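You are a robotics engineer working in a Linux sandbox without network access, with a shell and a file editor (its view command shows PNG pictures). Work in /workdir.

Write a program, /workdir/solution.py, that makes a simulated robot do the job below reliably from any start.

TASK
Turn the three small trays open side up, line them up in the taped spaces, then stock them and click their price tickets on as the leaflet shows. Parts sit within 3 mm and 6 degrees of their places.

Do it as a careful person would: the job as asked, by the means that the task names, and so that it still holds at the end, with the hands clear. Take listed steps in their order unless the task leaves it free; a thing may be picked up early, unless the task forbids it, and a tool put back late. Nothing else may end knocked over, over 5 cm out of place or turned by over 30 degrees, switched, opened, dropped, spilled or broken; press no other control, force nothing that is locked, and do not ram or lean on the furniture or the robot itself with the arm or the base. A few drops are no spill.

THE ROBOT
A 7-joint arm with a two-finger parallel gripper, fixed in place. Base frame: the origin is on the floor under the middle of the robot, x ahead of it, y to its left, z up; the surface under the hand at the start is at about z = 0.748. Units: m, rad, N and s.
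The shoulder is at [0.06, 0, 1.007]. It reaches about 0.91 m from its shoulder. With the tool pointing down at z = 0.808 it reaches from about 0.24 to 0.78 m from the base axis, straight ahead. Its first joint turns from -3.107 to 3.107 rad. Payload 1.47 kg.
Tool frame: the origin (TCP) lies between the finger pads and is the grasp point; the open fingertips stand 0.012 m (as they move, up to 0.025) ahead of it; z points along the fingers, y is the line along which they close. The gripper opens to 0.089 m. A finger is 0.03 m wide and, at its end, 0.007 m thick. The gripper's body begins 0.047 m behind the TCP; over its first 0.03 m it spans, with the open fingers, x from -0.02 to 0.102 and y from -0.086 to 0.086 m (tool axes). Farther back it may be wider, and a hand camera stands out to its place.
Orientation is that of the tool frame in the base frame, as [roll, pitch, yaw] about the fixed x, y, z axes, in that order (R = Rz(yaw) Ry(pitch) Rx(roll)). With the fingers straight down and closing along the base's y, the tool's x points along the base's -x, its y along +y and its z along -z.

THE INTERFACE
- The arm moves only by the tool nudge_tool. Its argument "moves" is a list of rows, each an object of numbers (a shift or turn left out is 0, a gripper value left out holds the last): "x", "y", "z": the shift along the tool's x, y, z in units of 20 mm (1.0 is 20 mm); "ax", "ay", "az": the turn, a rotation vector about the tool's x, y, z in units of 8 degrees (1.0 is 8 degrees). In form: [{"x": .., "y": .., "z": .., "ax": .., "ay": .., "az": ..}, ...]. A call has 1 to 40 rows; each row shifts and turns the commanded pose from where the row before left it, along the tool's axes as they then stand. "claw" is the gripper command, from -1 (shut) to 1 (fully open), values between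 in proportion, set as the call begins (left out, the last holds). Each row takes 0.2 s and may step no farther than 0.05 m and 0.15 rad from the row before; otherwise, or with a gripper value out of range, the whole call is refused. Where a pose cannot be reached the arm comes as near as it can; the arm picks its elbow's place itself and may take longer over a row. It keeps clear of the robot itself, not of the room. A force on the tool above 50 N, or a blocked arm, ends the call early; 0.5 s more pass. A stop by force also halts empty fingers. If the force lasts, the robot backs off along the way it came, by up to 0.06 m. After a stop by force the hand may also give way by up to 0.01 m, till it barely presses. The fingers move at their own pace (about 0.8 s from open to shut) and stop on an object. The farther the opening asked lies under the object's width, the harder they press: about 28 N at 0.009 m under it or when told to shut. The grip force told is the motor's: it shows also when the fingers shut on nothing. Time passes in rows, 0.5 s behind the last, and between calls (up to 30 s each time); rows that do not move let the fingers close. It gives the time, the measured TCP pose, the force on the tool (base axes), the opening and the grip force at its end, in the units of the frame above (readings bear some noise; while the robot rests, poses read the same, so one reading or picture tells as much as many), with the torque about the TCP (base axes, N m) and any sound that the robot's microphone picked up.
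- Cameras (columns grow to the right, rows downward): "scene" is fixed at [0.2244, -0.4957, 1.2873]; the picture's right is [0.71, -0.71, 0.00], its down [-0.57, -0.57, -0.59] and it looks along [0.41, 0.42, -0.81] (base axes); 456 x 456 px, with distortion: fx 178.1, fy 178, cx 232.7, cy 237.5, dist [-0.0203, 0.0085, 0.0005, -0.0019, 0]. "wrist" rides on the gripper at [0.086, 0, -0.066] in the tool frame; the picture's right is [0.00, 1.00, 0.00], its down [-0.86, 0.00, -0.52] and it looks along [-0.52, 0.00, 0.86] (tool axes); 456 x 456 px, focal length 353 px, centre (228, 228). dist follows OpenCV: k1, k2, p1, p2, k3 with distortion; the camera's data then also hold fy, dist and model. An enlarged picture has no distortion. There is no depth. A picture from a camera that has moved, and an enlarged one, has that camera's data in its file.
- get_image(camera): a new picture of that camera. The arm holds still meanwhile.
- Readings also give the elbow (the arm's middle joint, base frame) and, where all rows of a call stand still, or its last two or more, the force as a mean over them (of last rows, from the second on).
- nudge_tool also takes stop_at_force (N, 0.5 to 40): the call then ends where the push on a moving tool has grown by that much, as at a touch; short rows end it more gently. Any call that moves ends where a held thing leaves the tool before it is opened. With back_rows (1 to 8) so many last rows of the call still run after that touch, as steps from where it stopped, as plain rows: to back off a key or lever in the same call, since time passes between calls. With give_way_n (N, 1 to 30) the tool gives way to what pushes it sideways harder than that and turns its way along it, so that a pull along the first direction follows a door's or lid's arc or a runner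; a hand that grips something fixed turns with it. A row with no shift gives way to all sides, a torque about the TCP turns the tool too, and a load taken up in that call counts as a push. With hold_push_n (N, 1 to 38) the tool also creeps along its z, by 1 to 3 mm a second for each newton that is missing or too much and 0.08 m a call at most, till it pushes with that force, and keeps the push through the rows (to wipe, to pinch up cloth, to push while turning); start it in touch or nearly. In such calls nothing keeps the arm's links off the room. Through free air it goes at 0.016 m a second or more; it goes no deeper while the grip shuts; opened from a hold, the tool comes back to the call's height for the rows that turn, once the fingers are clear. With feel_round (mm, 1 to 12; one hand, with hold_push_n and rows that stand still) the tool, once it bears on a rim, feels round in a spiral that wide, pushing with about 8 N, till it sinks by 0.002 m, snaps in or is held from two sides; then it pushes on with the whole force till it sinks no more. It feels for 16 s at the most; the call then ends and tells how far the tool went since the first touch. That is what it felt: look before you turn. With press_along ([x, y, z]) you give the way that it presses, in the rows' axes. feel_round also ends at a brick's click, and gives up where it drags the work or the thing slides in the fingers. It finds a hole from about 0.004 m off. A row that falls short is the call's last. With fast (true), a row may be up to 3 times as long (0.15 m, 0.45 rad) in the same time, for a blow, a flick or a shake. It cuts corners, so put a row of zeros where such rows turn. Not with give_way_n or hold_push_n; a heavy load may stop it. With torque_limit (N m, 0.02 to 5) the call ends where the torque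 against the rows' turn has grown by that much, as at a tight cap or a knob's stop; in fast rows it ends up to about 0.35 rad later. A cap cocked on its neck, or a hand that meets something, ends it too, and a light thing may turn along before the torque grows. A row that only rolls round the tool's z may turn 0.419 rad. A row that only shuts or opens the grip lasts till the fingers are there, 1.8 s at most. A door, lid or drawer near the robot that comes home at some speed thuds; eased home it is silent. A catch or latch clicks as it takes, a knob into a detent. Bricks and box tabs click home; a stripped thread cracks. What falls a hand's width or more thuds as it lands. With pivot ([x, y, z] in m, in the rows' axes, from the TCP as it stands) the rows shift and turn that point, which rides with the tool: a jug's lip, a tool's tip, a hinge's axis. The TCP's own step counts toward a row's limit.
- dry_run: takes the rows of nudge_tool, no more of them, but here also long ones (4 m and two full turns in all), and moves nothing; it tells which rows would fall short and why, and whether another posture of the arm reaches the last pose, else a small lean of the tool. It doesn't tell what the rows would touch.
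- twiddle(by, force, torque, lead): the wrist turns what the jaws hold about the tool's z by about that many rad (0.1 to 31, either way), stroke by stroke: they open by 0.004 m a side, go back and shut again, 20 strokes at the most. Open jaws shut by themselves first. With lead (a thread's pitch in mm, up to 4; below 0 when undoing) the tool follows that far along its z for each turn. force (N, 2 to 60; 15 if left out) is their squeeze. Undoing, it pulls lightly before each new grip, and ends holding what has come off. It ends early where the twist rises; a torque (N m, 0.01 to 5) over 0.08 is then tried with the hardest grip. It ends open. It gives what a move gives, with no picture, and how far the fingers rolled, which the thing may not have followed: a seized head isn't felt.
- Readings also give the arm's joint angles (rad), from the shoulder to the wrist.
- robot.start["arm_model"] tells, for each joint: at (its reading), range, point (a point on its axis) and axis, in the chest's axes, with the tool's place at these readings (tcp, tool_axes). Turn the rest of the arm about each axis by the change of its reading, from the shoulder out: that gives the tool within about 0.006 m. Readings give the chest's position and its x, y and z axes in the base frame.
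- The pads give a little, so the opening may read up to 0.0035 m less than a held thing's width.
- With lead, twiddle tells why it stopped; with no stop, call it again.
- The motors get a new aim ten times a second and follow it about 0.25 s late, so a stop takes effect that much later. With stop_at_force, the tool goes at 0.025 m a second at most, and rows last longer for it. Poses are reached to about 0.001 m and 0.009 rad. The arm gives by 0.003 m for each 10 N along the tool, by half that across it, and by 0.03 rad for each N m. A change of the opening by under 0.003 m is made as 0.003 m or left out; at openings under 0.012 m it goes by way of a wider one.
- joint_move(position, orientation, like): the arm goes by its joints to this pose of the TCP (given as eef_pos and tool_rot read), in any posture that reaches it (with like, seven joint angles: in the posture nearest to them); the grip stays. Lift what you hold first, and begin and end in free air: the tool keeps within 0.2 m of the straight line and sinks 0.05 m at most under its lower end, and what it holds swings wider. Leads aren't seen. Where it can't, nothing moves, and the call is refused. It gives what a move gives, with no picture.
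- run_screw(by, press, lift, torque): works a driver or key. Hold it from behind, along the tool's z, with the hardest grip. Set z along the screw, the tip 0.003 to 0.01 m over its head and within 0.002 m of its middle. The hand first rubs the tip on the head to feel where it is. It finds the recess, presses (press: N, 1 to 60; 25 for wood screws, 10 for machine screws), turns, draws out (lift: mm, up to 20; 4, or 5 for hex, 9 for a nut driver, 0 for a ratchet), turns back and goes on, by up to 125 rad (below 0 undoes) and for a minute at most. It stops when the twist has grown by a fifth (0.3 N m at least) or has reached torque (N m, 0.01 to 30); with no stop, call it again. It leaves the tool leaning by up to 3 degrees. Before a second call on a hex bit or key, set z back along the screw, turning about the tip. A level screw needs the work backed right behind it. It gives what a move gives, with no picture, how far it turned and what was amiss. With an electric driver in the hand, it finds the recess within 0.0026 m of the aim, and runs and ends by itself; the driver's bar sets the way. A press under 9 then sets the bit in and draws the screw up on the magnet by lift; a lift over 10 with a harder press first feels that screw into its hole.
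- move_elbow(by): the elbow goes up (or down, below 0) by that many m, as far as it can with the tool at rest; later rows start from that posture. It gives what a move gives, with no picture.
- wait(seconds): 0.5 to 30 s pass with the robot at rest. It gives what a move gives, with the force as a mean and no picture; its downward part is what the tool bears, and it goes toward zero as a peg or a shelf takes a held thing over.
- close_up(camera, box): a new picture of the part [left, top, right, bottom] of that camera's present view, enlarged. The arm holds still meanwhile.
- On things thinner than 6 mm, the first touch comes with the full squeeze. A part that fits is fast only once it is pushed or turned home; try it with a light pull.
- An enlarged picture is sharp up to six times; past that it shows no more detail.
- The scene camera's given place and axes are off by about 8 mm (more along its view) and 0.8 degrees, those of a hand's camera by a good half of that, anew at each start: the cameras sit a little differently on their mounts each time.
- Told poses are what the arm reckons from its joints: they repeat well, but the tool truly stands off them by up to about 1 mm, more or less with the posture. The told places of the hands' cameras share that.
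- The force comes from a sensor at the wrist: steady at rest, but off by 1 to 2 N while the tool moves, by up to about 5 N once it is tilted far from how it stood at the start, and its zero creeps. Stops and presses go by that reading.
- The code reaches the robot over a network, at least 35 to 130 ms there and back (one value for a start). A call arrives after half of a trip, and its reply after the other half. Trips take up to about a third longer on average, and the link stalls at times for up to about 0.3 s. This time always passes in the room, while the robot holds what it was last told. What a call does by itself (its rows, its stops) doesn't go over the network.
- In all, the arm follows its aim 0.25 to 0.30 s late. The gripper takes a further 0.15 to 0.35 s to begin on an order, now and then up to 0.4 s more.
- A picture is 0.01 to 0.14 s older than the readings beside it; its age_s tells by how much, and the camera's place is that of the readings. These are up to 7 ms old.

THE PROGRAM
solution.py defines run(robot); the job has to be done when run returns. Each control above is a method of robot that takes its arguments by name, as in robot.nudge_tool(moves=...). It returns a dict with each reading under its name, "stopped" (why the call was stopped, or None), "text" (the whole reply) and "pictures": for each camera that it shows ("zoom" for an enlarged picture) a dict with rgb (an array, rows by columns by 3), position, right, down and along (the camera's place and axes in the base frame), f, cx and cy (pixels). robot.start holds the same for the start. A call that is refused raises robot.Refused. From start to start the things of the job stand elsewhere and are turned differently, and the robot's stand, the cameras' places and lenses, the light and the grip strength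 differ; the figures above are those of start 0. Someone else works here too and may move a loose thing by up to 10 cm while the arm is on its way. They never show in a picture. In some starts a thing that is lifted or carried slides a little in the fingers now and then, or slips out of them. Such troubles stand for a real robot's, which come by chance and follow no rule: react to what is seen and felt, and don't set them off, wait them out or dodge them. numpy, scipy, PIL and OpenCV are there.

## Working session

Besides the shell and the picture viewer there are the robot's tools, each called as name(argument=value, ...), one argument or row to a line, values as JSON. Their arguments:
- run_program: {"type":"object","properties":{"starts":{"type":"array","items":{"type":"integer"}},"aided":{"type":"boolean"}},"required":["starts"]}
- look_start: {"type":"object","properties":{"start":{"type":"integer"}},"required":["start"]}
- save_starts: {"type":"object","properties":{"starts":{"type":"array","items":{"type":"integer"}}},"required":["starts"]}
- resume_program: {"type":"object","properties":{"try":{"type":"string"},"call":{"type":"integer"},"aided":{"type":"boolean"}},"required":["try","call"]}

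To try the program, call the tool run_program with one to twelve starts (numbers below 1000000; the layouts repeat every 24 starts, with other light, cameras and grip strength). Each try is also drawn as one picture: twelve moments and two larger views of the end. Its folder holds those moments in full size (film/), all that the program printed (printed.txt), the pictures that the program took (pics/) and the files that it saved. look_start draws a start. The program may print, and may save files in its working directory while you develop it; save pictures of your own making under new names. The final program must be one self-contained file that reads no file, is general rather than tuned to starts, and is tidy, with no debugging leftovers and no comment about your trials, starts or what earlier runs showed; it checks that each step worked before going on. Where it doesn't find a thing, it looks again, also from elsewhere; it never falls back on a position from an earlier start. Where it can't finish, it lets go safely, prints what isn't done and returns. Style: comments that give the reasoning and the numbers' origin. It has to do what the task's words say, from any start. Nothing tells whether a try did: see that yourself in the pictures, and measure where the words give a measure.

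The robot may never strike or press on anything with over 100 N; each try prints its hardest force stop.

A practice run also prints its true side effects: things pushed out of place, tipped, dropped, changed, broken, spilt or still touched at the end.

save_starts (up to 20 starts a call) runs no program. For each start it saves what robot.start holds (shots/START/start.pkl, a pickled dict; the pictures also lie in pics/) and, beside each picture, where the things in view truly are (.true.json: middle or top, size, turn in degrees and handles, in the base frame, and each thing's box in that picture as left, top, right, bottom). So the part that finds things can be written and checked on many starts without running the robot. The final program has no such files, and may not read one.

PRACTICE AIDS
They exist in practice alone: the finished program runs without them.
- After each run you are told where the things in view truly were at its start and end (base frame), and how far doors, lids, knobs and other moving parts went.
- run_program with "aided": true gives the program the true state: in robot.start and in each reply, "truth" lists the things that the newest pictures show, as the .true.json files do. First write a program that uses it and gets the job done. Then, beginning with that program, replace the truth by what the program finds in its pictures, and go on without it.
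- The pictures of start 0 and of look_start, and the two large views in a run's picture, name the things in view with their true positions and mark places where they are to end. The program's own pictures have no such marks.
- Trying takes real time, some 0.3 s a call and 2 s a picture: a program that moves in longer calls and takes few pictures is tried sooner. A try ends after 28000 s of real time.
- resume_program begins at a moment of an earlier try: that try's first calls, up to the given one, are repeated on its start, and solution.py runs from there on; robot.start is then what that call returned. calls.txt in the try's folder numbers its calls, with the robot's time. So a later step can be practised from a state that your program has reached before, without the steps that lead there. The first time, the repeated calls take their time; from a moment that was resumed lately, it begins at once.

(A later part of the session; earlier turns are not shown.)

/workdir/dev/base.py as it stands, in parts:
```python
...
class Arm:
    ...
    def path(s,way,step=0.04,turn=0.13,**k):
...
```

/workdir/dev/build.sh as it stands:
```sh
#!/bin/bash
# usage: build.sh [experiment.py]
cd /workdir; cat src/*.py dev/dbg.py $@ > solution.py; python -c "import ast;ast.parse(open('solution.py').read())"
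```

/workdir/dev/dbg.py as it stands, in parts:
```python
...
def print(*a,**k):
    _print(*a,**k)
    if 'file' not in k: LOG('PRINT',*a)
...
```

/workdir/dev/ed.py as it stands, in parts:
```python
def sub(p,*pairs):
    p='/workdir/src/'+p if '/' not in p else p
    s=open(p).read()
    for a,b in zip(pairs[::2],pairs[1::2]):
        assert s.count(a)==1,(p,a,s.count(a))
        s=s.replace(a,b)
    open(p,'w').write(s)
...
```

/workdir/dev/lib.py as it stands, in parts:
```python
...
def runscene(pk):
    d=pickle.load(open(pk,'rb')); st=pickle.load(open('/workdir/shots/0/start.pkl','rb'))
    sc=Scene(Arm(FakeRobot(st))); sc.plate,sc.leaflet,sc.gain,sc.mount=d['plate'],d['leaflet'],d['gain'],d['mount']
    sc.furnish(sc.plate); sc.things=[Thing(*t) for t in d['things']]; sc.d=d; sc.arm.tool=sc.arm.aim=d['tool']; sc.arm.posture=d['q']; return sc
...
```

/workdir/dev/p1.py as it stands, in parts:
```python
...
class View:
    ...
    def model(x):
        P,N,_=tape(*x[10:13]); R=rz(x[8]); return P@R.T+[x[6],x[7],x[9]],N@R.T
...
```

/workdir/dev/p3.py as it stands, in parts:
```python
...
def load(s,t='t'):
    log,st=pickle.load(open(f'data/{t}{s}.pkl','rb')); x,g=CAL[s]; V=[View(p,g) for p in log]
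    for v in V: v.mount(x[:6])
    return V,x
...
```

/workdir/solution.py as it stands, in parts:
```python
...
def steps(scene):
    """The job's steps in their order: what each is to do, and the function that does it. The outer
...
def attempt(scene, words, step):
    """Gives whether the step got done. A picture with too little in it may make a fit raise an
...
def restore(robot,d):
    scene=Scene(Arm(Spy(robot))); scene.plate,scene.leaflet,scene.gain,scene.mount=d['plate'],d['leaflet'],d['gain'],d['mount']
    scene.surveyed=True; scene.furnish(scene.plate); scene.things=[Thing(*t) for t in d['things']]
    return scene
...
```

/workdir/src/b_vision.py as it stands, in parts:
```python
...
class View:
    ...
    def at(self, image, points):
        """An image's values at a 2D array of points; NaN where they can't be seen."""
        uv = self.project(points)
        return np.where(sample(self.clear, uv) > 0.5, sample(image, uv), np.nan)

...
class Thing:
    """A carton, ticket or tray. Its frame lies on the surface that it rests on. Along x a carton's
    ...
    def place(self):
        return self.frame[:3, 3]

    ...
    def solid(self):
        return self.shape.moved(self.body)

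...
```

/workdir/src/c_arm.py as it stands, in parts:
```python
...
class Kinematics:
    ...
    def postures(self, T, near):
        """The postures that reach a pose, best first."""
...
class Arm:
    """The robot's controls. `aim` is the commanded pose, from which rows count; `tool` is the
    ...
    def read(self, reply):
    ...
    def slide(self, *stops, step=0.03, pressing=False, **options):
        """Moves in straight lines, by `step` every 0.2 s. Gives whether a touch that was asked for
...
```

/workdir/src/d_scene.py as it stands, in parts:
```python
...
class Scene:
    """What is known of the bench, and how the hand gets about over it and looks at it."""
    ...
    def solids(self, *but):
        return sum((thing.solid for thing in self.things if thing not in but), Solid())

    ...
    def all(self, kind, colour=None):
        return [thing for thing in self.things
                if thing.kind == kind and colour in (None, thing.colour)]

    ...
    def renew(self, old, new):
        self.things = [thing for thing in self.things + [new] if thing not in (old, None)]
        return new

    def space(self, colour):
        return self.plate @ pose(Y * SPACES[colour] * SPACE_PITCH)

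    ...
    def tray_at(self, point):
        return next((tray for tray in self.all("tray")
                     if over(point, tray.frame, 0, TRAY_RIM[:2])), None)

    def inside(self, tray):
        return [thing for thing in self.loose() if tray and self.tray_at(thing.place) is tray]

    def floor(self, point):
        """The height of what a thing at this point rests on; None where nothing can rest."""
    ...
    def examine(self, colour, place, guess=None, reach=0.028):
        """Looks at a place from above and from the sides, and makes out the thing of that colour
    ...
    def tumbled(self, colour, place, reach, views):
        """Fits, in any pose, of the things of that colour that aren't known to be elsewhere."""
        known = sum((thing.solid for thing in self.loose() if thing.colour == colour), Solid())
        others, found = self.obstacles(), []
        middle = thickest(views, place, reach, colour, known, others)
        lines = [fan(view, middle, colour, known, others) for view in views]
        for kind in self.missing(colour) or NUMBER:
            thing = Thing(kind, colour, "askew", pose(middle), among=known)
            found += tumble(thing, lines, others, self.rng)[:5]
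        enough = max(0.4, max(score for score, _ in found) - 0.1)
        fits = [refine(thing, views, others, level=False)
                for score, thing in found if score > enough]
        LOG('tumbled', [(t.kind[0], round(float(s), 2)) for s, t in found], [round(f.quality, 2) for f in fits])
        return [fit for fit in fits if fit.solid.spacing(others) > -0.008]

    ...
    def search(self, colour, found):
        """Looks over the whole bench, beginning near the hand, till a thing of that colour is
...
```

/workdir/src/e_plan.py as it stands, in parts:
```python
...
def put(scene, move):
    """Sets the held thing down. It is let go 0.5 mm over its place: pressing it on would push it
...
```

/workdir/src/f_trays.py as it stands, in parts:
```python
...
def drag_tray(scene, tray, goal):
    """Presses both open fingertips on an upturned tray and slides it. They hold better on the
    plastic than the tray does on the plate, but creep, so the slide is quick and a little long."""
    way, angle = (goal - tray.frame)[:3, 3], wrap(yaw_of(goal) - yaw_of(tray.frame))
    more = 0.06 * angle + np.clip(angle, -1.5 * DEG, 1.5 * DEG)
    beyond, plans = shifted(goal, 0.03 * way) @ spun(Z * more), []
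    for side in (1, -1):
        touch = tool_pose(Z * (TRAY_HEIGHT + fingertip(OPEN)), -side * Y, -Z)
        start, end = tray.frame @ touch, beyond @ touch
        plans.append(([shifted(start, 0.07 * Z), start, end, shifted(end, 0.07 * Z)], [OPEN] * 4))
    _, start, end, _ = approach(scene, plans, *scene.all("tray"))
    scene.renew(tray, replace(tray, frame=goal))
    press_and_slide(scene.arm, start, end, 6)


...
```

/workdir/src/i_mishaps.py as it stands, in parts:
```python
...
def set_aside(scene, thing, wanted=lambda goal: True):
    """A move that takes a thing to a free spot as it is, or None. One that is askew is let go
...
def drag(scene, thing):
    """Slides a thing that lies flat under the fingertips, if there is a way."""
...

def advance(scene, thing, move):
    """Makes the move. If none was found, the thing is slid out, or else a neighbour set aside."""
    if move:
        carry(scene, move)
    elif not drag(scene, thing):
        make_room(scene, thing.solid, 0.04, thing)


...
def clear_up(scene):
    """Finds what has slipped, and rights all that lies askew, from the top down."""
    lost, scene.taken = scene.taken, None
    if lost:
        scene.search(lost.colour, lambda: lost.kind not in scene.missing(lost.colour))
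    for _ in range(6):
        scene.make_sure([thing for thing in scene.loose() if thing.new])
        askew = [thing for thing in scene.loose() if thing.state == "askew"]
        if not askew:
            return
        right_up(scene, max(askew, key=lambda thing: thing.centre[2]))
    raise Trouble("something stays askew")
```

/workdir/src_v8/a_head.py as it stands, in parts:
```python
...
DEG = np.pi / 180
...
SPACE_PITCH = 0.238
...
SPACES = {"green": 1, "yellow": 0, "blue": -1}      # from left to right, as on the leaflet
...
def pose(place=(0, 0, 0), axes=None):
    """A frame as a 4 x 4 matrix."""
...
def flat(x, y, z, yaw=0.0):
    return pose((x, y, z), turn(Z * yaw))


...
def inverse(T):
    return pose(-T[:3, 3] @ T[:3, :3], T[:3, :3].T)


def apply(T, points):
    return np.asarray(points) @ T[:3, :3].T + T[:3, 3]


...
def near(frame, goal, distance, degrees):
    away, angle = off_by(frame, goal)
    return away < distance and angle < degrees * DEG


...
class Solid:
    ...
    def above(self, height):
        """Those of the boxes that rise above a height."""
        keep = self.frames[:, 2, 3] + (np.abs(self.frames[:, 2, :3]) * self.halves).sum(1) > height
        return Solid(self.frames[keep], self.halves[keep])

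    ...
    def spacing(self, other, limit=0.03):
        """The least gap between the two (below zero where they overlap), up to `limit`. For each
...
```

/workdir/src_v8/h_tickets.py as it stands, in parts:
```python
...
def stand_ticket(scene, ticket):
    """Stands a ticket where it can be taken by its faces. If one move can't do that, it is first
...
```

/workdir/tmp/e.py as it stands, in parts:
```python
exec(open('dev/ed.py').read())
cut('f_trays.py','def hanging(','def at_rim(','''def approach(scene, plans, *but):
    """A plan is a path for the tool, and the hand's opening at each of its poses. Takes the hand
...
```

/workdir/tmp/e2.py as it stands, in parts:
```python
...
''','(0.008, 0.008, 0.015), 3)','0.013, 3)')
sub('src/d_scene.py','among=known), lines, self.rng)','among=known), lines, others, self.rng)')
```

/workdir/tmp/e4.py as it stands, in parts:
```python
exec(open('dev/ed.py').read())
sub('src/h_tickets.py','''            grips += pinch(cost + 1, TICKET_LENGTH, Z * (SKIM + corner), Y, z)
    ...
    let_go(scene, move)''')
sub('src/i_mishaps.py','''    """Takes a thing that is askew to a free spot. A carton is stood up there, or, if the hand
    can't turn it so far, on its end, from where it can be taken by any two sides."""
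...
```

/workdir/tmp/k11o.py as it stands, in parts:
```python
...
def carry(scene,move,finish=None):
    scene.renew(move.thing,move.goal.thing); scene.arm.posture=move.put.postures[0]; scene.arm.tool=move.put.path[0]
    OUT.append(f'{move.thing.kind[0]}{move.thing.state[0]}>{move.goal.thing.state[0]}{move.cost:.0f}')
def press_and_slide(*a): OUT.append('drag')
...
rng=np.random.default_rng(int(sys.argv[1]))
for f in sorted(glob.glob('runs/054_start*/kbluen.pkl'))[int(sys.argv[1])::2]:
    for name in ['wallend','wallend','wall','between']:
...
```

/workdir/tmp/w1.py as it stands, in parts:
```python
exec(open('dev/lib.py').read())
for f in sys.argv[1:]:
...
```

```bash
cd /workdir; ls runs/054_start*/kbluen.pkl | wc -l; cat > tmp/k12.py <<'E'
exec(open('dev/lib.py').read())
def carry(scene,move,finish=None):
    scene.renew(move.thing,move.goal.thing); scene.arm.posture=move.put.postures[0]; scene.arm.tool=move.put.path[0]
    OUT.append(f'{move.thing.kind[0]}{move.thing.state[0]}>{move.goal.thing.state[0]}{move.cost:.0f}')
def press_and_slide(*a): OUT.append('drag')
def shift_tray(scene,tray,goal):
    OUT.append('tray')
    for t in scene.inside(tray): scene.renew(t,replace(t,frame=goal@inverse(tray.frame)@t.frame))
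    scene.renew(tray,replace(tray,frame=goal))
def see_tray(scene,colour): return scene.all('tray',colour)[0]
Scene.travel=lambda s,T,q,load=None: None
Scene.look=lambda *a: None
Arm.grip=lambda *a: None
k=int(sys.argv[1]); rng=np.random.default_rng(k); only=sys.argv[2:]
n=0
for f in sorted(glob.glob('runs/054_start*/kbluen.pkl'))[k::2]:
    for name in ['front','front','wedge','wedge','back','backwedge','end']:
        sc=runscene(f); sc.things=[t for t in sc.things if t.kind!='ticket']
        while True:
            x,y={'front':(rng.uniform(-.125,-.085),rng.uniform(-.35,.35)),'wedge':(rng.uniform(-.11,-.07),rng.choice([-1,1])*.119+rng.uniform(-.03,.03)),
                 'back':(rng.uniform(.085,.105),rng.uniform(-.35,.35)),'backwedge':(rng.uniform(.07,.105),rng.choice([-1,1])*.119+rng.uniform(-.03,.03)),'end':(rng.uniform(-.08,.08),rng.choice([-1,1])*rng.uniform(.36,.39))}[name]
            yaw=rng.uniform(0,360); state=rng.choice(['lying','lying','lying','up'])
            t=Thing('ticket','green',state,sc.plate@flat(x,y,0,yaw*DEG))
            if -0.002<t.solid.spacing(sc.solids())<0.012 and t.solid.spacing(sc.ground.above(sc.plate[2,3]+0.002))>0: break
        n+=1
        if only and str(n) not in only: continue
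        sc.things.append(t); t0=time.time(); OUT=[]
        for _ in range(10):
            t=sc.all('ticket','green')[0]
            if sc.floor(t.place)!=sc.plate[2,3]: break
            try: stand_ticket(sc,t)
            except Trouble as e: OUT.append('FAIL'); break
        print(k,n,f[9:16],name,state,round(x*1e3),round(y*1e3),round(yaw),'r',round(np.linalg.norm((sc.plate[:3,3]-sc.arm.model.shoulder)[:2]),2),' '.join(OUT),round(time.time()-t0,1),flush=True)
E
(timeout 560 python tmp/k12.py 0 > tmp/k12_0.txt 2>&1 &  timeout 560 python tmp/k12.py 1 > tmp/k12_1.txt 2>&1; wait); cat tmp/k12_0.txt tmp/k12_1.txt
```

```text
12
0 1 start0/ front lying -124 161 138 r 0.36 tl>l8 24.5
0 2 start0/ front lying -119 -65 253 r 0.36 tl>l7 22.2
0 3 start0/ wedge lying -107 -111 284 r 0.36 tl>l7 24.6
0 4 start0/ wedge up -102 118 236 r 0.36 tu>u5 22.7
0 5 start0/ back up 104 -210 200 r 0.36 tu>u4 3.4
0 6 start0/ backwedge lying 104 -106 301 r 0.36 tl>l7 14.0
0 7 start0/ end lying 6 -383 40 r 0.36 tl>l5 4.8
0 8 start13 front up -113 52 299 r 0.34 tu>u4 3.8
0 9 start13 front up -114 161 242 r 0.34 tu>u4 4.6
0 10 start13 wedge lying -105 -130 114 r 0.34 tl>l9 16.0
0 11 start13 wedge lying -110 -108 152 r 0.34 tl>l8 26.7
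0 12 start13 back lying 100 -158 189 r 0.34 tl>l1 0.5
0 13 start13 backwedge lying 101 -113 136 r 0.34 tl>l6 21.5
0 14 start13 end up -16 -362 281 r 0.34 cu>u7 cu>u3 cu>u1 FAIL 4.1
0 15 start15 front up -96 -71 344 r 0.34 tu>u6 5.1
0 16 start15 front lying -99 152 27 r 0.34 tl>l5 4.1
0 17 start15 wedge lying -103 -148 16 r 0.34 tl>l2 1.4
0 18 start15 wedge lying -102 -119 300 r 0.34 tl>l7 28.6
0 19 start15 back lying 103 -114 105 r 0.34 tl>l6 19.0
0 20 start15 backwedge lying 100 -144 5 r 0.34 tl>u1 0.8
0 21 start15 end lying -31 384 159 r 0.34 tl>l7 12.0
0 22 start19 front lying -99 -161 351 r 0.4 tl>l1 1.2
0 23 start19 front up -122 -332 262 r 0.4 tu>u4 6.0
0 24 start19 wedge lying -106 134 37 r 0.4 tl>l7 16.9
0 25 start19 wedge up -92 91 310 r 0.4 cu>u4 cu>u7 cu>u3 cu>u7 cu>u1 cu>u3 FAIL 5.7
0 26 start19 back lying 101 144 349 r 0.4 tl>u2 0.8
0 27 start19 backwedge lying 104 -123 325 r 0.4 tl>l7 17.5
0 28 start19 end lying 34 388 117 r 0.4 tl>l6 14.4
0 29 start3/ front up -112 -329 70 r 0.39 tu>u4 5.8
0 30 start3/ front lying -96 131 25 r 0.39 cu>u3 cu>u7 cu>u7 cu>u3 cu>u3 cu>u1 FAIL 7.4
0 31 start3/ wedge up -98 -138 187 r 0.39 tu>u5 6.2
0 32 start3/ wedge up -109 101 218 r 0.39 tu>u4 5.6
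0 33 start3/ back lying 105 72 9 r 0.39 tl>u2 1.1
0 34 start3/ backwedge lying 98 112 236 r 0.39 cu>u3 cu>u7 cu>u8 cu>u4 cu>u4 cu>u2 FAIL 6.4
0 35 start3/ end up 14 372 247 r 0.39 tu>u5 5.6
0 36 start5/ front up -114 -118 41 r 0.37 tu>u3 6.3
0 37 start5/ front lying -116 114 37 r 0.37 tl>l5 3.5
0 38 start5/ wedge lying -103 117 44 r 0.37 tl>l7 29.3
0 39 start5/ wedge lying -108 102 22 r 0.37 tl>l3 3.4
0 40 start5/ back lying 101 -298 174 r 0.37 tl>l1 0.5
0 41 start5/ backwedge up 90 145 306 r 0.37 cu>u7 cu>u3 cu>u4 cu>u4 cu>u4 cu>u2 FAIL 8.9
0 42 start5/ end lying 8 -386 112 r 0.37 tl>l1 0.5
1 1 start10 front lying -103 -156 165 r 0.34 tl>u3 1.8
1 2 start10 front lying -118 -73 228 r 0.34 tl>l5 5.2
1 3 start10 wedge lying -96 112 159 r 0.34 cu>u7 cu>u3 cu>u3 cu>u7 cu>u1 cu>u3 FAIL 10.5
1 4 start10 wedge lying -109 149 10 r 0.34 tl>l2 2.6
1 5 start10 back lying 94 130 149 r 0.34 cu>u3 cu>u7 cu>u8 cu>u3 cu>u3 cu>u1 FAIL 7.7
1 6 start10 backwedge lying 104 -104 122 r 0.34 cu>u3 cu>u3 cu>u4 cu>u4 cu>u2 cu>u3 FAIL 8.3
1 7 start10 end lying 72 -383 24 r 0.34 tl>l7 20.8
1 8 start14 front lying -118 -156 202 r 0.36 tl>u3 2.8
1 9 start14 front lying -114 148 76 r 0.36 tl>l8 31.0
1 10 start14 wedge lying -93 -101 200 r 0.36 tl>l9 1.0
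1 11 start14 wedge lying -107 -129 175 r 0.36 tl>u3 2.7
1 12 start14 back lying 104 -97 196 r 0.36 tl>l1 0.6
1 13 start14 backwedge up 100 112 50 r 0.36 tu>u4 13.6
1 14 start14 end lying -62 379 209 r 0.36 tl>l7 22.4
1 15 start17 front up -122 85 239 r 0.39 tu>u4 6.9
1 16 start17 front lying -113 -107 277 r 0.39 tl>l7 22.8
1 17 start17 wedge up -83 -99 28 r 0.39 cu>u3 cu>u3 cu>u3 cu>u3 cu>u1 cu>u3 FAIL 6.1
1 18 start17 wedge up -100 -129 14 r 0.39 tu>u4 4.9
1 19 start17 back up 102 -129 166 r 0.39 tu>u3 4.6
1 20 start17 backwedge lying 102 119 341 r 0.39 tl>l8 2.6
1 21 start17 end lying 22 384 237 r 0.39 tl>l1 0.9
1 22 start2/ front lying -122 111 80 r 0.34 tl>l7 35.1
1 23 start2/ front up -109 -17 205 r 0.34 tu>u5 12.3
1 24 start2/ wedge up -108 -115 26 r 0.34 tu>u4 8.8
1 25 start2/ wedge lying -108 -102 53 r 0.34 cu>u3 cu>u3 cu>u3 cu>u4 cu>u1 cu>u2 FAIL 8.7
1 26 start2/ back lying 97 -118 165 r 0.34 tl>l2 1.1
1 27 start2/ backwedge lying 95 135 160 r 0.34 tl>l4 0.8
1 28 start2/ end lying -2 -368 86 r 0.34 tl>l1 0.5
1 29 start4/ front up -87 94 153 r 0.35 cu>u3 cu>u7 cu>u3 cu>u7 cu>u1 cu>u3 FAIL 6.9
1 30 start4/ front lying -99 -119 62 r 0.35 tl>l7 26.6
1 31 start4/ wedge up -99 -101 251 r 0.35 tu>u5 13.2
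1 32 start4/ wedge up -83 -141 319 r 0.35 cu>u3 cu>u3 cu>u3 cu>u3 cu>u2 cu>u1 FAIL 7.1
1 33 start4/ back lying 103 -327 324 r 0.35 tl>u3 0.7
1 34 start4/ backwedge lying 104 -119 285 r 0.35 tl>l6 21.7
1 35 start4/ end lying -42 386 331 r 0.35 tl>l3 0.8
1 36 start9/ front up -102 -184 195 r 0.36 tu>u6 4.6
1 37 start9/ front up -122 318 92 r 0.36 tu>u3 6.0
1 38 start9/ wedge lying -102 106 290 r 0.36 cu>u3 cu>u7 cu>u7 cu>u3 cu>u1 cu>u3 FAIL 7.6
1 39 start9/ wedge lying -105 113 355 r 0.36 tl>l3 3.9
1 40 start9/ back lying 101 194 191 r 0.36 tl>l1 0.7
1 41 start9/ backwedge up 98 -140 59 r 0.36 tu>u3 5.6
1 42 start9/ end lying 71 374 269 r 0.36 tl>l1 0.3
```

```bash
cd /workdir; cp -r src src_v9; python - <<'E'
exec(open('dev/ed.py').read())
sub('src/i_mishaps.py','''def advance(scene, thing, move):
    """Makes the move. If none was found, the thing is slid out, or else a neighbour set aside."""
    if move:
        carry(scene, move)
    elif not drag(scene, thing):
''','''def part_trays(scene, thing):
    """Gets out a thing that has fallen between the corners of two trays, by sliding the outer one
    50 mm aside; the plate has 90 mm to spare there. That tray is lined up again when it is next
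    looked at. Gives whether the thing was in such a place."""
    y = apply(inverse(scene.plate), thing.centre)[1]
    colour = "green" if y > 0 else "blue"
    tray, aside = scene.all("tray", colour)[0], scene.space(colour) @ pose(0.05 * np.sign(y) * Y)
    if (abs(abs(y) - SPACE_PITCH / 2) > 0.05 or thing.solid.spacing(tray.solid) > 0.025
            or scene.tray_at(thing.place) or near(tray.frame, aside, 0.025, 10)):
        return False
    shift_tray(scene, tray, aside)
    see_tray(scene, colour)
    thing = scene.examine(thing.colour, thing.place, scene.at(thing))
    move = thing and set_aside(scene, thing)
    if move:
        carry(scene, move)
    return True


def advance(scene, thing, move):
    """Makes the move. If none was found, the thing is slid out, or else a neighbour has to go."""
    if move:
        carry(scene, move)
    elif not drag(scene, thing) and not part_trays(scene, thing):
''')
E
grep -n "def sub" -A12 dev/ed.py
```

```text
1:def sub(p,*pairs):
2-    p='/workdir/src/'+p if '/' not in p else p
3-    s=open(p).read()
4-    for a,b in zip(pairs[::2],pairs[1::2]):
5-        assert s.count(a)==1,(p,a,s.count(a))
6-        s=s.replace(a,b)
7-    open(p,'w').write(s)
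8-def cut(p,a,b,new):
9-    p='/workdir/src/'+p if '/' not in p else p
10-    s=open(p).read(); i=s.index(a); j=s.index(b,i) if b else len(s)
11-    open(p,'w').write(s[:i]+new+s[j:])
```

```bash
cd /workdir; python - <<'E'
exec(open('dev/ed.py').read())
sub('i_mishaps.py','''    see_tray(scene, colour)
    thing = scene.examine(thing.colour, thing.place, scene.at(thing))
''','''    thing = scene.examine(thing.colour, thing.place, thing)
''',
'''That tray is lined up again when it is next
    looked at. Gives''','''The tray's next check lines it up again.
    Gives''',
'''    if lost:
        scene.search(''','''    if lost:
        for colour in SPACES:       # it may have knocked a tray aside
            see_tray(scene, colour)
        scene.search(''')
sub('d_scene.py','''        return [fit for fit in fits if fit.solid.spacing(others) > -0.008]''',
'''        # The boxes for a tray's corner stand out from the true wall by up to 7 mm.
        return [fit for fit in fits if fit.solid.spacing(others) > -0.010]''')
sub('f_trays.py','''    scene.renew(tray, replace(tray, frame=goal))
    arm.slide(away, step=0.015)''','''    for thing in [tray, *scene.inside(tray)]:
        scene.renew(thing, replace(thing, frame=goal @ inverse(tray.frame) @ thing.frame))
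    arm.slide(away, step=0.015)''')
E
sed -i 's/^Scene.look=lambda \*a: None/Scene.look=lambda *a: None\nScene.examine=lambda s,c,p,g=None: g/' tmp/k12.py
(timeout 560 python tmp/k12.py 0 14 25 30 34 41 > tmp/k12_0.txt 2>&1 &  timeout 560 python tmp/k12.py 1 3 5 6 17 25 29 32 38 > tmp/k12_1.txt 2>&1; wait); cat tmp/k12_0.txt tmp/k12_1.txt
```

```text
0 14 start13 end up -16 -362 281 r 0.34 cu>u7 cu>u3 cu>u1 FAIL 3.8
0 25 start19 wedge up -92 91 310 r 0.4 tray tu>u11 1.0
0 30 start3/ front lying -96 131 25 r 0.39 tray tl>l7 26.8
0 34 start3/ backwedge lying 98 112 236 r 0.39 tray tl>l2 1.1
0 41 start5/ backwedge up 90 145 306 r 0.37 tray tu>u3 5.4
1 3 start10 wedge lying -96 112 159 r 0.34 tray tl>l4 3.6
1 5 start10 back lying 94 130 149 r 0.34 tray tl>l6 27.3
1 6 start10 backwedge lying 104 -104 122 r 0.34 tray tl>l0 0.8
1 17 start17 wedge up -83 -99 28 r 0.39 tray tu>u2 1.3
1 25 start2/ wedge lying -108 -102 53 r 0.34 tray tl>l2 1.7
1 29 start4/ front up -87 94 153 r 0.35 tray tu>u2 0.6
1 32 start4/ wedge up -83 -141 319 r 0.35 tray tu>u4 9.3
1 38 start9/ wedge lying -102 106 290 r 0.36 tray tl>l2 3.7
```

```bash
cd /workdir; cat dev/dbg.py; ls dev/x*.py | tail -8; cat dev/x28.py 2>/dev/null | head -30; sed -n 95,122p runs/065_start55/log.txt | cut -c1-200; ls runs/065_start56/*.pkl | grep -v "/[ne][0-9]" ; ls runs/065_start56/n12[3-9]*.pkl;  ls runs/065_start55/n0[56][0-9]*.pkl
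```

```text
# development only
import pickle, time, sys, traceback
np.set_printoptions(precision=1, suppress=True, linewidth=200)
T0=time.process_time()
STATE={}
LOGF=open('log.txt','w')
TRACE=open('trace.txt','w')
_print=print
def print(*a,**k):
    _print(*a,**k)
    if 'file' not in k: LOG('PRINT',*a)
def LOG(*a):
    print(f'[{STATE.get("n",0)} t{STATE.get("t",0):.0f} cpu{time.process_time()-T0:.0f}]',*[round(float(x),2) if isinstance(x,(float,np.floating)) else x for x in a],flush=True,file=LOGF)
SHOTS=False
def DBG(scene,tag,half=50):
    a=scene.arm
    LOG(tag,'tool',a.tool[:3,3]*1e3,'err',(a.tool-a.aim)[:3,3]*1e3,'F',a.force,'gap',a.gap*1e3)
    if SHOTS:
        p=SCENECAM; d=a.tool[:3,3]-p['position']; u=p['cx']+p['f']*(d@p['right'])/(d@p['along']); v=p['cy']+p['f']*(d@p['down'])/(d@p['along'])
        u=int(np.clip(u,half,456-half)); v=int(np.clip(v,half,456-half))
        z=a.robot.close_up(camera='scene',box=[u-half,v-half,u+half,v+half])['pictures']['zoom']
        cv2.imwrite(f'd{STATE["n"]:04d}_{tag}.jpg',z['rgb'][...,::-1])
SCENECAM={}
class Spy:
    def __init__(s,r):
        s.r=r; s.start=r.start; s.Refused=r.Refused
        if 'scene' in r.start.get('pictures',{}): SCENECAM.update({k:np.array(v) for k,v in r.start['pictures']['scene'].items() if k in ('position','right','down','along','f','cx','cy')})
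    def __getattr__(s,name):
        f=getattr(s.r,name)
        def g(**k):
            STATE['n']=STATE.get('n',0)+1
            r=f(**k); STATE['t']=r.get('time_s',STATE.get('t',0))
            if 'eef_pos' in r and name not in ('get_image','close_up','dry_run'): TRACE.write(f"{STATE['n']} t{STATE['t']:.1f} {name[:5]} {np.array(r['eef_pos'])*1e3} F{np.array(r['wrist_force'])} gap {r['finger_gap']*1e3:.1f} {r['finger_force']} q{np.array(r['joint angles'])} {len(k.get('moves',[]))} {(r.get('stopped') or '')[:60]}\n"); TRACE.flush()
            if name=='dry_run' and 'every row' not in r['text']: LOG('DRY',r['text'][:300])
            if r.get('stopped') and 'as much as was asked' not in r['stopped']: LOG('STOPPED',name,r['stopped'][:160])
            snd=[k for k in r if 'sound' in k or 'heard' in k]
            if snd: LOG('SOUND',[r[k] for k in snd])
            return r
        return g
def overlay(v,things,k=2):
    im=cv2.resize(np.clip(v.rgb*(0.6+0.4*v.clear[...,None]),0,255).astype('u1'),None,fx=k,fy=k,interpolation=cv2.INTER_CUBIC)
    for t in things:
        u=v.project(t.place)
        if (t.place-v.eye)@v.frame[:3,2]<0.05 or np.abs(u-228).max()>330: continue
        for w in v.project(t.outline(v)[0])*k: cv2.circle(im,(int(w[0]),int(w[1])),1,(255,0,0),-1)
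        u=u*k; cv2.putText(im,f'{t.kind[:2]}{t.state[0]}{t.quality:.2f}',(int(u[0])-25,int(u[1])),0,.5,(255,0,255),2)
        if t.state=='lying': cv2.line(im,tuple(map(int,u)),tuple(map(int,v.project(t.place+0.03*t.frame[:3,0])*k)),(0,0,0),2)
    return im
_notice=Scene.notice
def notice(self,view):
    before=pickle.dumps([(t.kind,t.colour,t.state,t.frame,t.quality) for t in self.things])
    _notice(self,view)
    cv2.imwrite(f'n{STATE["n"]:04d}.jpg',overlay(view,self.things)[...,::-1],[cv2.IMWRITE_JPEG_QUALITY,80])
    pickle.dump(dict(before=before,things=pack(self.things),plate=self.plate,leaflet=self.leaflet,gain=self.gain,mount=self.mount,tool=self.arm.tool,gap=self.arm.gap,q=self.arm.posture),open(f'n{STATE["n"]:04d}.pkl','wb'))
Scene.notice=notice
def restore(robot,d):
    scene=Scene(Arm(Spy(robot))); scene.plate,scene.leaflet,scene.gain,scene.mount=d['plate'],d['leaflet'],d['gain'],d['mount']
    scene.surveyed=True; scene.furnish(scene.plate); scene.things=[Thing(*t) for t in d['things']]
    return scene
def SHOW(scene,view,things,tag):
    if isinstance(view,list):
        ims=[]
        for v in view:
            u,w=np.clip(v.project(apply(things[0].body,things[0].middle)),100,356).astype(int)*2; ims.append(overlay(v,things)[w-200:w+200,u-200:u+200])
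        im=np.hstack(ims)
    else: im=overlay(view,things)
    cv2.imwrite(f's{STATE["n"]:04d}_{tag}.jpg',im[...,::-1],[cv2.IMWRITE_JPEG_QUALITY,85])
def KEEP(scene,views,colour,place,guess):
    if len(views)>3:
        pickle.dump(dict(views=[dict(rgb=np.uint8(np.clip(v.rgb/scene.gain+.5,0,255)),position=v.told[:3,3],right=v.told[:3,0],down=v.told[:3,1],along=v.told[:3,2],f=v.focal,cx=v.centre[0],cy=v.centre[1],screen=(v.screen.frames,v.screen.halves)) for v in views],colour=colour,place=place,guess=guess and pack([guess])[0],
         things=pack(scene.things),plate=scene.plate,leaflet=scene.leaflet,gain=scene.gain,mount=scene.mount,tool=scene.arm.tool,q=scene.arm.posture),open(f'e{STATE["n"]:04d}.pkl','wb'))
def pack(T): return [(t.kind,t.colour,t.state,t.frame,t.quality,t.new) for t in T]
_run=run
def run(robot): _run(Spy(robot))
def go_on(robot,d,first,clicked=()):
    scene=restore(robot,d); scene.clicked=set(clicked); left=steps(scene)
    while not left[0][0].startswith(first): left.pop(0)
    while left and attempt(scene,*left[0]): left.pop(0)
    print('LEFT',[w for w,_ in left])
dev/x28h.py
dev/x29.py
dev/x3.py
dev/x30.py
dev/x31.py
dev/x4.py
dev/x5.py
dev/x6.py
# diagnosis: the lift in single steps, with close-ups
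def run(robot):
    d=pickle.load(open('/workdir/runs/057_start42/n0099.pkl','rb')) if False else D
    scene=restore(robot,d); a=scene.arm
    p=a.robot.get_image(camera='scene')['pictures']['scene']
    SCENECAM.update({k:np.array(v) for k,v in p.items() if k in ('position','right','down','along','f','cx','cy')})
    globals()['SHOTS']=True
    tray=scene.all('tray','yellow')[0]
    path,_=flip_plan(tray.frame,scene.space('yellow'),0,1)
    alt,_=flip_plan(tray.frame,scene.space('yellow'),0,-1)
    if np.linalg.norm(twist(alt[-8],a.tool))<np.linalg.norm(twist(path[-8],a.tool)): path=alt
    _, hook, under, *lever, half_shut, shut, lifted, swung, _, _, _, above, down = path
    a.aim=shut; a.opening=0
    DBG(scene,'jam',60)
    for T in between(shut,lifted,9)[1:]:
        try: a.slide(T,step=0.005)
        except Trouble as e: LOG('T',e)
        DBG(scene,'up',60)
    a.call(a.robot.wait,seconds=1); DBG(scene,'end',60)
[452 t641 cpu45] hover 0.88 1.0 0.95 [-0.1 -0.5] 0.04
[455 t648 cpu45] shut tool [637.5  70.9 784.2] err [-0.2 -0.   0.2] F [-0.8 -0.2  0.5] gap 42.1
[457 t652 cpu45] lifted tool [637.7  71.1 869.6] err [0.  0.2 0.6] F [-0.4 -0.1 -1.9] gap 42.1
[466 t663 cpu45] put tool [450.5 133.7 804. ] err [0.3 0.4 0.5] F [-0.2  0.  -1.6] gap 42.1
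[480 t680 cpu46] examine blue carton [1.0] [197.4 257.  -16. ]
[480 t680 cpu46] barcode blue [ 0.  -0.  -2.6]
[480 t680 cpu46] examined blue carton up 1.0 [197.2 256.7 -16. ] z [0. 0. 1.] x [ 1.  -0.3  0. ]
[484 t686 cpu46] seen green up [-0.1 -0.3  0. ] 0.04 0.98 1 0.0
[484 t686 cpu46] stock green [(array([0.1, 0.8]), -0.2, 1.0)]
[488 t692 cpu48] MOVE carton green up -> up cost 4.81 grip 0.0 tilt 0.0 0.0 open 66.0 45.6 rooms 0.11 2.2 from [197.8 105.9 -16. ] to [ -0.1 299.8   3. ]
[492 t697 cpu48] hover 0.88 1.0 0.94 [ 0.3 -0. ] 0.07
[495 t704 cpu48] shut tool [647.6   1.7 784.2] err [-0.6  0.3  0.2] F [ 0.  -0.1  0.4] gap 42.1
[497 t707 cpu48] lifted tool [647.5   1.3 868.7] err [-0.7 -0.1 -0.3] F [ 0.   0.  -2.1] gap 42.1
[506 t721 cpu48] put tool [451.  194.9 804. ] err [ 0.7 -0.4  0.5] F [-0.2  0.  -1.6] gap 42.1
[513 t729 cpu48] seen green up [-0.2 -0.3  0. ] 0.05 0.97 1 0.0
[513 t729 cpu48] stock green [(array([0.1, 0.8]), -0.1, 1.0), (array([0.3, 4. ]), -0.1, 0.95)]
[513 t729 cpu49] MOVE carton green up -> up cost 8.1 grip 4.0 tilt 0.0 0.0 open 50.0 55.0 rooms 1.83 2.27 from [  0.2 299.8   3. ] to [ -0.1 295.9   3. ]
[517 t736 cpu49] hover 0.86 1.0 0.9 [ 0.5 -0.3] -0.07
[520 t743 cpu49] shut tool [450.9 195.5 816.6] err [0.4 0.2 0.1] F [-0.3 -0.1  0.4] gap 42.1
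[521 t744 cpu49] put tool [450.1 191.2 817. ] err [-0.1 -0.2  0. ] F [-0.5  0.1  0.3] gap 42.1
[528 t753 cpu49] seen green up [-0.4 -0.4  0. ] 0.06 0.98 1 0.0
[528 t753 cpu50] stock green [(array([0.1, 0.8]), -0.2, 1.0), (array([-0.5,  0.1]), -0.1, 0.97)]
[543 t771 cpu50] examine green None [] [  0. 238.  40.]
[552 t783 cpu53] tumbled [('c', 0.82), ('c', 0.81), ('c', 0.81), ('c', 0.81), ('c', 0.81)] [0.92, 0.87, 0.87, 0.88, 0.88]
[564 t800 cpu53] examine green None [] [ 95.1 116.4  19.7]
[572 t810 cpu55] tumbled [('c', 0.93), ('c', 0.93), ('c', 0.93), ('c', 0.93), ('c', 0.93)] [0.96, 0.91, 0.91, 0.91, 0.91]
[612 t863 cpu58] examine green None [] [116.  110.   19.7]
[621 t876 cpu60] tumbled [('c', 0.92), ('c', 0.92), ('c', 0.92), ('c', 0.92), ('c', 0.92)] [0.92, 0.92, 0.92, 0.94, 0.92]
runs/065_start56/n1262.pkl
runs/065_start56/n1276.pkl
runs/065_start55/n0513.pkl
runs/065_start55/n0528.pkl
runs/065_start55/n0531.pkl
runs/065_start55/n0576.pkl
runs/065_start55/n0579.pkl
runs/065_start55/n0582.pkl
runs/065_start55/n0586.pkl
runs/065_start55/n0590.pkl
runs/065_start55/n0593.pkl
runs/065_start55/n0596.pkl
runs/065_start55/n0599.pkl
runs/065_start55/n0624.pkl
runs/065_start55/n0627.pkl
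runs/065_start55/n0630.pkl
runs/065_start55/n0633.pkl
runs/065_start55/n0636.pkl
runs/065_start55/n0639.pkl
runs/065_start55/n0643.pkl
runs/065_start55/n0668.pkl
runs/065_start55/n0672.pkl
runs/065_start55/n0677.pkl
runs/065_start55/n0680.pkl
runs/065_start55/n0683.pkl
runs/065_start55/n0686.pkl
runs/065_start55/n0689.pkl
runs/065_start55/n0692.pkl
runs/065_start55/n0695.pkl
runs/065_start55/n0698.pkl
```

```bash
cd /workdir; sed -n 1,95p runs/065_start55/log.txt | grep -v "hover\|shut\|lifted\|put tool\|levered\|drawn\|above\|down tool\|pressed\|dragged\|barcode" | cut -c1-180; cat runs/065_start55/printed.txt | head -8; cat dev/x31.py | head -20
```

```text
[0 t0 cpu0] STEP find the plate
[37 t48 cpu15] STEP look over the bench
[55 t83 cpu19] STEP slide the tray for the green cartons up to the studs
[58 t87 cpu19] seen green down [-15.9  48.4   0. ] -13.5 1.0 1 0.0
[69 t102 cpu19] seen green down [-30.1  11.9   0. ] -0.35 0.98 1 0.0
[69 t102 cpu20] STEP slide the tray for the blue cartons up to the studs
[73 t106 cpu20] seen blue down [  6.  -55.1   0. ] -10.92 0.92 1 0.0
[83 t119 cpu20] seen blue down [-30.4 -11.8   0. ] 1.43 0.91 1 0.0
[83 t119 cpu20] STEP slide the tray for the yellow cartons up to the studs
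[87 t125 cpu20] seen yellow down [  9.9 -16.8   0. ] 15.17 1.0 1 0.0
[99 t142 cpu20] seen yellow down [-31.  -1.   0.] -0.08 0.93 1 0.0
[99 t142 cpu21] STEP turn the tray for the yellow cartons
[102 t145 cpu21] seen yellow down [-30.9  -0.7   0. ] -0.14 0.92 1 0.0
[114 t171 cpu21] STOPPED nudge_tool stopped in row 4: the held thing left the tool; the commanded pose is now the measured one
[123 t185 cpu21] seen yellow up [-0.2  0.2  0. ] 0.05 1.0 1 0.0
[123 t185 cpu21] STEP turn the tray for the green cartons
[126 t189 cpu21] seen green down [-30.3  12.1   0. ] -0.35 1.0 1 0.0
[145 t226 cpu22] seen green up [-0.   0.1  0. ] 0.18 0.97 1 0.0
[145 t226 cpu22] STEP turn the tray for the blue cartons
[149 t231 cpu22] seen blue down [-30.5 -11.8   0. ] 1.48 0.91 1 0.0
[169 t268 cpu23] seen blue up [-0.5  0.   0. ] -0.16 1.0 1 0.0
[169 t268 cpu23] STEP line up the tray for the green cartons
[172 t272 cpu23] seen green up [0.  0.3 0. ] 0.2 0.98 1 0.0
[172 t272 cpu24] STEP line up the tray for the yellow cartons
[175 t276 cpu24] seen yellow up [-0.4  0.   0. ] 0.05 1.0 1 0.0
[175 t276 cpu24] STEP line up the tray for the blue cartons
[178 t279 cpu24] seen blue up [-0.7  0.1  0. ] -0.17 1.0 1 0.0
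[178 t279 cpu25] STEP stock the green cartons
[188 t292 cpu25] examine blue carton [1.0] [203.8 368.8 -16. ]
[188 t292 cpu25] examined blue carton up 1.0 [203.5 368.  -16. ] z [0. 0. 1.] x [-1.  0.  0.]
[192 t297 cpu25] seen green up [0.1 0.1 0. ] 0.18 0.98 1 0.0
[192 t297 cpu25] stock green []
[195 t301 cpu26] MOVE carton green up -> up cost 0.25 grip 0.0 tilt 0.0 0.0 open 66.0 66.0 rooms 0.14 0.1 from [187.5  25.1 -16. ] to [  0. 238.   3.]
[208 t320 cpu26] INJECT green carton [ 95.  134.2 124. ]
[209 t322 cpu26] PRINT Trying to stock the green cartons: injected drop.
[211 t326 cpu26] STEP stock the green cartons
[227 t346 cpu27] examine green None [] [101.8 115.   19.7]
[235 t355 cpu29] tumbled [('c', 0.91), ('c', 0.91), ('c', 0.91), ('c', 0.91), ('c', 0.91)] [0.92, 0.92, 0.86, 0.86, 0.86]
[248 t372 cpu30] examine green None [] [219.8 108.9  19.7]
[257 t384 cpu31] tumbled [('c', 0.63), ('c', 0.57), ('c', 0.52), ('c', 0.5), ('c', 0.5)] [0.34, 0.4]
[278 t412 cpu33] examine green None [] [143.5 126.   19.7]
[286 t422 cpu35] tumbled [('c', 0.92), ('c', 0.92), ('c', 0.92), ('c', 0.92), ('c', 0.92)] [0.84, 0.84, 0.84, 0.84, 0.85]
[378 t539 cpu42] examine green carton [0.94] [197.8 106.4 -16. ]
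[378 t539 cpu42] examined green carton up 0.94 [197.7 106.2 -16. ] z [0. 0. 1.] x [ 1. -0.  0.]
[390 t556 cpu42] examine green carton [0.94] [186.8 175.7 -16. ]
[390 t556 cpu42] examined green carton up 0.94 [187.  175.1 -16. ] z [0. 0. 1.] x [ 1.  -0.1  0. ]
[401 t569 cpu43] examine blue carton [1.0] [197.8 256.6 -16. ]
[401 t569 cpu43] examined blue carton up 1.0 [197.2 256.7 -16. ] z [0. 0. 1.] x [ 1.  -0.3  0. ]
[414 t587 cpu43] examine blue carton [1.0] [203.5 367.6 -16. ]
[414 t587 cpu43] examined blue carton up 1.0 [203.4 367.9 -16. ] z [0. 0. 1.] x [-1.  0.  0.]
[426 t604 cpu43] examine yellow carton [1.0] [209.9 -51.7 -16. ]
[426 t604 cpu43] examined yellow carton up 1.0 [209.7 -52.1 -16. ] z [0. 0. 1.] x [ 1.  -0.1  0. ]
[430 t609 cpu43] seen green up [-0.6  3.5  0. ] 0.9 1.0 1 0.0
[437 t622 cpu44] pinched tool [529.4 139.  805.7] err [-0.6  0.8  0.4] F [-0.8  0.2  1.3] gap 3.2
[438 t623 cpu44] shifted tool [530.3 133.8 805.8] err [-0.4  0.3  0.5] F [-1.4  1.   1.1] gap 3.2
[444 t631 cpu44] seen green up [-0.2 -0.4  0. ] 0.01 0.96 1 0.0
[444 t631 cpu44] stock green []
[448 t636 cpu45] MOVE carton green up -> up cost 0.88 grip 0.36 tilt 0.0 0.0 open 55.0 66.0 rooms 0.38 0.08 from [187.4 175.4 -16. ] to [ -0.1 237.8   3. ]
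Trying to stock the green cartons: injected drop.
Trying to stock the green cartons: a green carton isn't to be found.
Trying to stock the green cartons: a green carton isn't to be found.
Trying to stock the green cartons: a green carton isn't to be found.
Trying to stock the green cartons: a green carton isn't to be found.
Trying to stock the green cartons: a green carton isn't to be found.
Trying to stock the green cartons: a green carton isn't to be found.
Trying to stock the green cartons: a green carton isn't to be found.
def run(robot):
    arm=Arm(Spy(robot)); rng=np.random.default_rng(1)
    A=np.array([0.6,-0.1,-0.2,2.1,0.3,1.5,-2.6]); 
    seq=[A,[1.5,-0.3,-0.1,2.3,-0.4,1.4,-2.7],A,[0.3,-0.4,-0.2,2.3,0.4,1.3,-2.3],[1.0,-0.4,-0.1,2.3,-0.1,1.4,-2.7],[0.1,-0.1,-0.1,2.1,0.5,1.4,-1.6],[0.1,-0.1,-0.1,2.1,0.5,1.4,-0.5],[0.1,-0.1,-0.1,2.1,0.5,1.4,0.6],[-0.5,-0.1,-0.1,2.1,0.0,1.4,0.6],[-0.4,-0.1,-0.1,2.1,0.0,1.4,0.6],[-0.4,0.3,-0.1,1.6,0.0,1.4,0.6]]
    for k,q in enumerate(seq):
        q=np.array(q); T=arm.model.forward(q)[0][0]
        arm.swing(T,q); t0=arm.tool
        P=[arm.picture(),arm.picture()]; arm.call(arm.robot.wait,seconds=0.5); P.append(arm.picture()); arm.call(arm.robot.wait,seconds=1.0); P.append(arm.picture())
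        g=[cv2.cvtColor(p['rgb'],cv2.COLOR_RGB2GRAY) for p in P]
        pts=cv2.goodFeaturesToTrack(g[3][:330],100,0.05,8); out=[]
        for i in range(3):
            n,s,e=cv2.calcOpticalFlowPyrLK(g[3],g[i],pts,None); d=(n-pts)[s[:,0]>0,0]
            out.append((np.round(np.median(d,0),2).tolist(),round(float(np.percentile(np.linalg.norm(d,axis=1),80)),2),np.round((np.array(P[i]['position'])-P[3]['position'])*1e3,2).tolist()))
        print(k,P[0].get('age_s'),np.round((t0-arm.tool)[:3,3]*1e3,2).tolist(),out)
```

```bash
cd /workdir; cat > dev/mkres.py <<'E'
"""usage: mkres.py PKL 'first step' 'python code run on scene' -> builds solution.py"""
import sys,pickle,base64,os
d=pickle.load(open(sys.argv[1],'rb')); d.pop('before',None)
open('/workdir/dev/xres.py','w').write(f'''import base64
D=pickle.loads(base64.b64decode({base64.b64encode(pickle.dumps(d))!r}))
def run(robot):
    scene=restore(robot,D); left=steps(scene); scene.arm.opening=round(scene.arm.gap,4)
    {sys.argv[3]}
    while not left[0][0].startswith({sys.argv[2]!r}): left.pop(0)
    while left and attempt(scene,*left[0]): left.pop(0)
    print('LEFT',[w for w,_ in left])
''')
os.system('/workdir/dev/build.sh dev/xres.py')
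E
python dev/mkres.py runs/065_start55/n0195.pkl "stock the green" "t=min(scene.all('carton','green'),key=lambda t:np.linalg.norm(apply(inverse(scene.plate),t.place)[:2]-(0.1875,0.025))); scene.renew(t,None); scene.taken=t"; sed -n 208,214p runs/065_start55/calls.txt | cut -c1-100; sed -n 1256,1262p runs/065_start56/calls.txt | cut -c1-100
```

```text
208 320.5 s joint_move
209 321.7 s nudge_tool
210 322.8 s wait
211 325.7 s nudge_tool
212 327.1 s nudge_tool
213 328.7 s joint_move
214 329.8 s wait
1256 1823.3 s wait
1257 1826.3 s nudge_tool
1258 1828.0 s nudge_tool
1259 1829.4 s joint_move
1260 1830.6 s wait
1261 1830.7 s get_image
1262 1832.9 s joint_move
```

resume_program(
  try="065_start55",
  call=211,
)

```text
start 55: the program ran to its end; ended at 1665 s after 984 calls; force stops 0; side effects: none; picture: runs/066_start55/film.png
truly, at the start (base frame, m): 
truly, at the end (base frame, m): small basket tray middle [0.45, 0.134, 0.786], turned -90.0 degrees; small basket tray middle [0.451, -0.105, 0.786], turned -90.0 degrees; small basket tray middle [0.45, -0.343, 0.786], turned -90.0 degrees; scrub pad pack middle [0.45, -0.104, 0.786], turned 0.0 degrees; scrub pad pack middle [0.451, -0.047, 0.786], turned 0.0 degrees; scrub pad pack middle [0.451, -0.163, 0.786], turned 0.0 degrees; laundry bar pack middle [0.45, -0.401, 0.782], turned 0.0 degrees; laundry bar pack middle [0.45, -0.284, 0.782], turned 0.0 degrees; laundry bar pack middle [0.45, -0.342, 0.782], turned 1.0 degrees; price ticket middle [0.325, 0.133, 0.781], turned -90.0 degrees; price ticket middle [0.325, -0.105, 0.781], turned -90.0 degrees; price ticket middle [0.325, -0.343, 0.781], turned -90.0 degrees
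Trying to stock the green cartons: the held thing left the tool; the commanded pose is now the measured one.
LEFT []
```

```bash
cd /workdir; grep -n "MOVE\|DRAG\|PRINT\|examined\|pinched\|shifted\|seen\|tumbled" runs/066_start55/log.txt | head -30 | cut -c1-200; python dev/mkres.py runs/065_start56/n1262.pkl "click the yellow" "scene.clicked={'green'}"
```

```text
2:[5 t332 cpu0] seen green up [-0.8  3.5  0. ] 0.91 0.99 1 0.0
3:[8 t336 cpu2] seen yellow up [-6.3 -8.7  0. ] 0.19 0.99 1 0.0
4:[11 t340 cpu3] seen blue up [-0.7 -1.7  0. ] -0.06 1.0 1 0.0
6:[42 t380 cpu6] tumbled [('c', 0.96), ('c', 0.96), ('c', 0.96), ('c', 0.96), ('c', 0.96)] [0.87, 0.87, 0.87, 0.87, 0.87]
8:[42 t380 cpu6] examined green carton askew 0.93 [100.8 136.2  20.5] z [ 0.1 -1.  -0. ] x [-1.  -0.1  0. ]
9:[42 t380 cpu7] MOVE carton green askew -> askew cost 4.82 grip 1.25 tilt 30.07 60.0 open 48.0 64.0 rooms 1.21 0.21 from [100.8 136.2  20.5] to [-47.3 520.   29. ]
16:[87 t447 cpu7] examined green carton askew 0.91 [-46.6 518.9  27.7] z [ 0.9 -0.5  0. ] x [ 0.  0. -1.]
17:[87 t447 cpu8] MOVE carton green askew -> up cost 2.88 grip 1.25 tilt 59.95 30.0 open 66.0 66.0 rooms 0.35 0.17 from [-46.6 518.9  27.7] to [-30. 510. -16.]
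23:[105 t476 cpu8] PRINT Trying to stock the green cartons: the held thing left the tool; the commanded pose is now the measured one.
25:[113 t488 cpu8] seen green up [-0.6  3.2  0. ] 0.86 0.97 1 0.0
26:[116 t491 cpu8] seen yellow up [-7.9 -9.2  0. ] 0.73 0.91 1 0.0
27:[121 t498 cpu8] seen blue up [-1.2 -1.8  0. ] 0.02 1.0 1 0.0
29:[169 t557 cpu13] tumbled [('c', 0.96), ('c', 0.96), ('c', 0.96), ('c', 0.96), ('c', 0.96)] [0.95, 0.95, 0.95, 0.95, 0.95]
31:[178 t572 cpu14] examined yellow carton up 0.97 [209.8 -52.1 -16. ] z [0. 0. 1.] x [ 1.  -0.1  0. ]
34:[189 t584 cpu14] examined green carton up 0.91 [-25.5 513.7 -16. ] z [0. 0. 1.] x [ 1. -0.  0.]
37:[200 t598 cpu14] examined green carton up 0.93 [187.1 175.3 -16. ] z [0. 0. 1.] x [ 1.  -0.1  0. ]
38:[204 t603 cpu14] seen green up [-0.9  3.5  0. ] 0.85 1.0 1 0.0
39:[211 t616 cpu15] pinched tool [528.8 138.2 805.5] err [-1.   0.1  0.2] F [-1.  -0.3  1.1] gap 3.2
40:[212 t617 cpu15] shifted tool [530.3 134.4 805.4] err [-0.4  0.9  0.1] F [-0.6  0.5  1.3] gap 3.2
41:[220 t629 cpu15] seen green up [-0.1  0.4  0. ] 0.03 0.97 1 0.0
43:[224 t634 cpu15] MOVE carton green up -> up cost 0.63 grip 0.31 tilt 0.0 0.0 open 66.0 66.0 rooms 0.11 0.09 from [-25.5 513.6 -16. ] to [ -0.  238.2   3. ]
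50:[256 t678 cpu16] examined green carton up 0.95 [187.1 175.2 -16. ] z [0. 0. 1.] x [ 1.  -0.1  0. ]
51:[260 t683 cpu16] seen green up [-0.4  0.5  0. ] 0.01 0.98 1 0.0
55:[274 t702 cpu18] examined green carton up 0.96 [187.2 175.1 -16. ] z [0. 0. 1.] x [ 1.  -0.1  0. ]
56:[274 t702 cpu19] MOVE carton green up -> up cost 5.08 grip 0.0 tilt 0.0 0.0 open 55.0 45.6 rooms 0.4 2.18 from [187.2 175.1 -16. ] to [ -0.2 300.2   3. ]
61:[300 t740 cpu19] seen green up [-0.2  0.3  0. ] 0.01 0.97 1 0.0
63:[300 t740 cpu20] MOVE carton green up -> up cost 8.1 grip 4.0 tilt 0.0 0.0 open 50.0 55.0 rooms 1.83 2.27 from [ -0.5 300.    3. ] to [ -0.1 296.2   3. ]
67:[315 t763 cpu20] seen green up [-0.1  0.4  0. ] 0.05 0.98 1 0.0
69:[319 t770 cpu22] MOVE carton green up -> up cost 4.8 grip 0.0 tilt 0.0 0.0 open 66.0 45.6 rooms 0.11 2.19 from [198.1 106.2 -16. ] to [ -0.  176.2   3. ]
74:[343 t806 cpu22] seen green up [-0.   0.3  0. ] 0.03 0.97 1 0.0
```

resume_program(
  try="065_start56",
  call=1261,
)

```text
start 56: the program ran to its end; ended at 2226 s after 288 calls; force stops 0; side effects: none; picture: runs/067_start56/film.png
truly, at the start (base frame, m): 
truly, at the end (base frame, m): small basket tray middle [0.4, 0.333, 0.786], turned -90.0 degrees; small basket tray middle [0.4, 0.095, 0.786], turned -90.0 degrees; small basket tray middle [0.4, -0.144, 0.786], turned -89.0 degrees; dish bar pack middle [0.4, 0.276, 0.779], turned 0.0 degrees; dish bar pack middle [0.399, 0.392, 0.779], turned 0.0 degrees; dish bar pack middle [0.4, 0.334, 0.779], turned 0.0 degrees; scrub pad pack middle [0.4, 0.038, 0.786], turned 0.0 degrees; scrub pad pack middle [0.4, 0.154, 0.786], turned 0.0 degrees; scrub pad pack middle [0.4, 0.096, 0.786], turned 0.0 degrees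; laundry bar pack middle [0.4, -0.201, 0.782], turned 1.0 degrees; laundry bar pack middle [0.4, -0.085, 0.782], turned 1.0 degrees; laundry bar pack middle [0.4, -0.142, 0.782], turned 0.0 degrees; price ticket middle [0.275, 0.333, 0.781], turned -90.0 degrees; price ticket middle [0.275, 0.095, 0.781], turned -90.0 degrees; price ticket middle [0.275, -0.143, 0.781], turned -90.0 degrees
LEFT []
```

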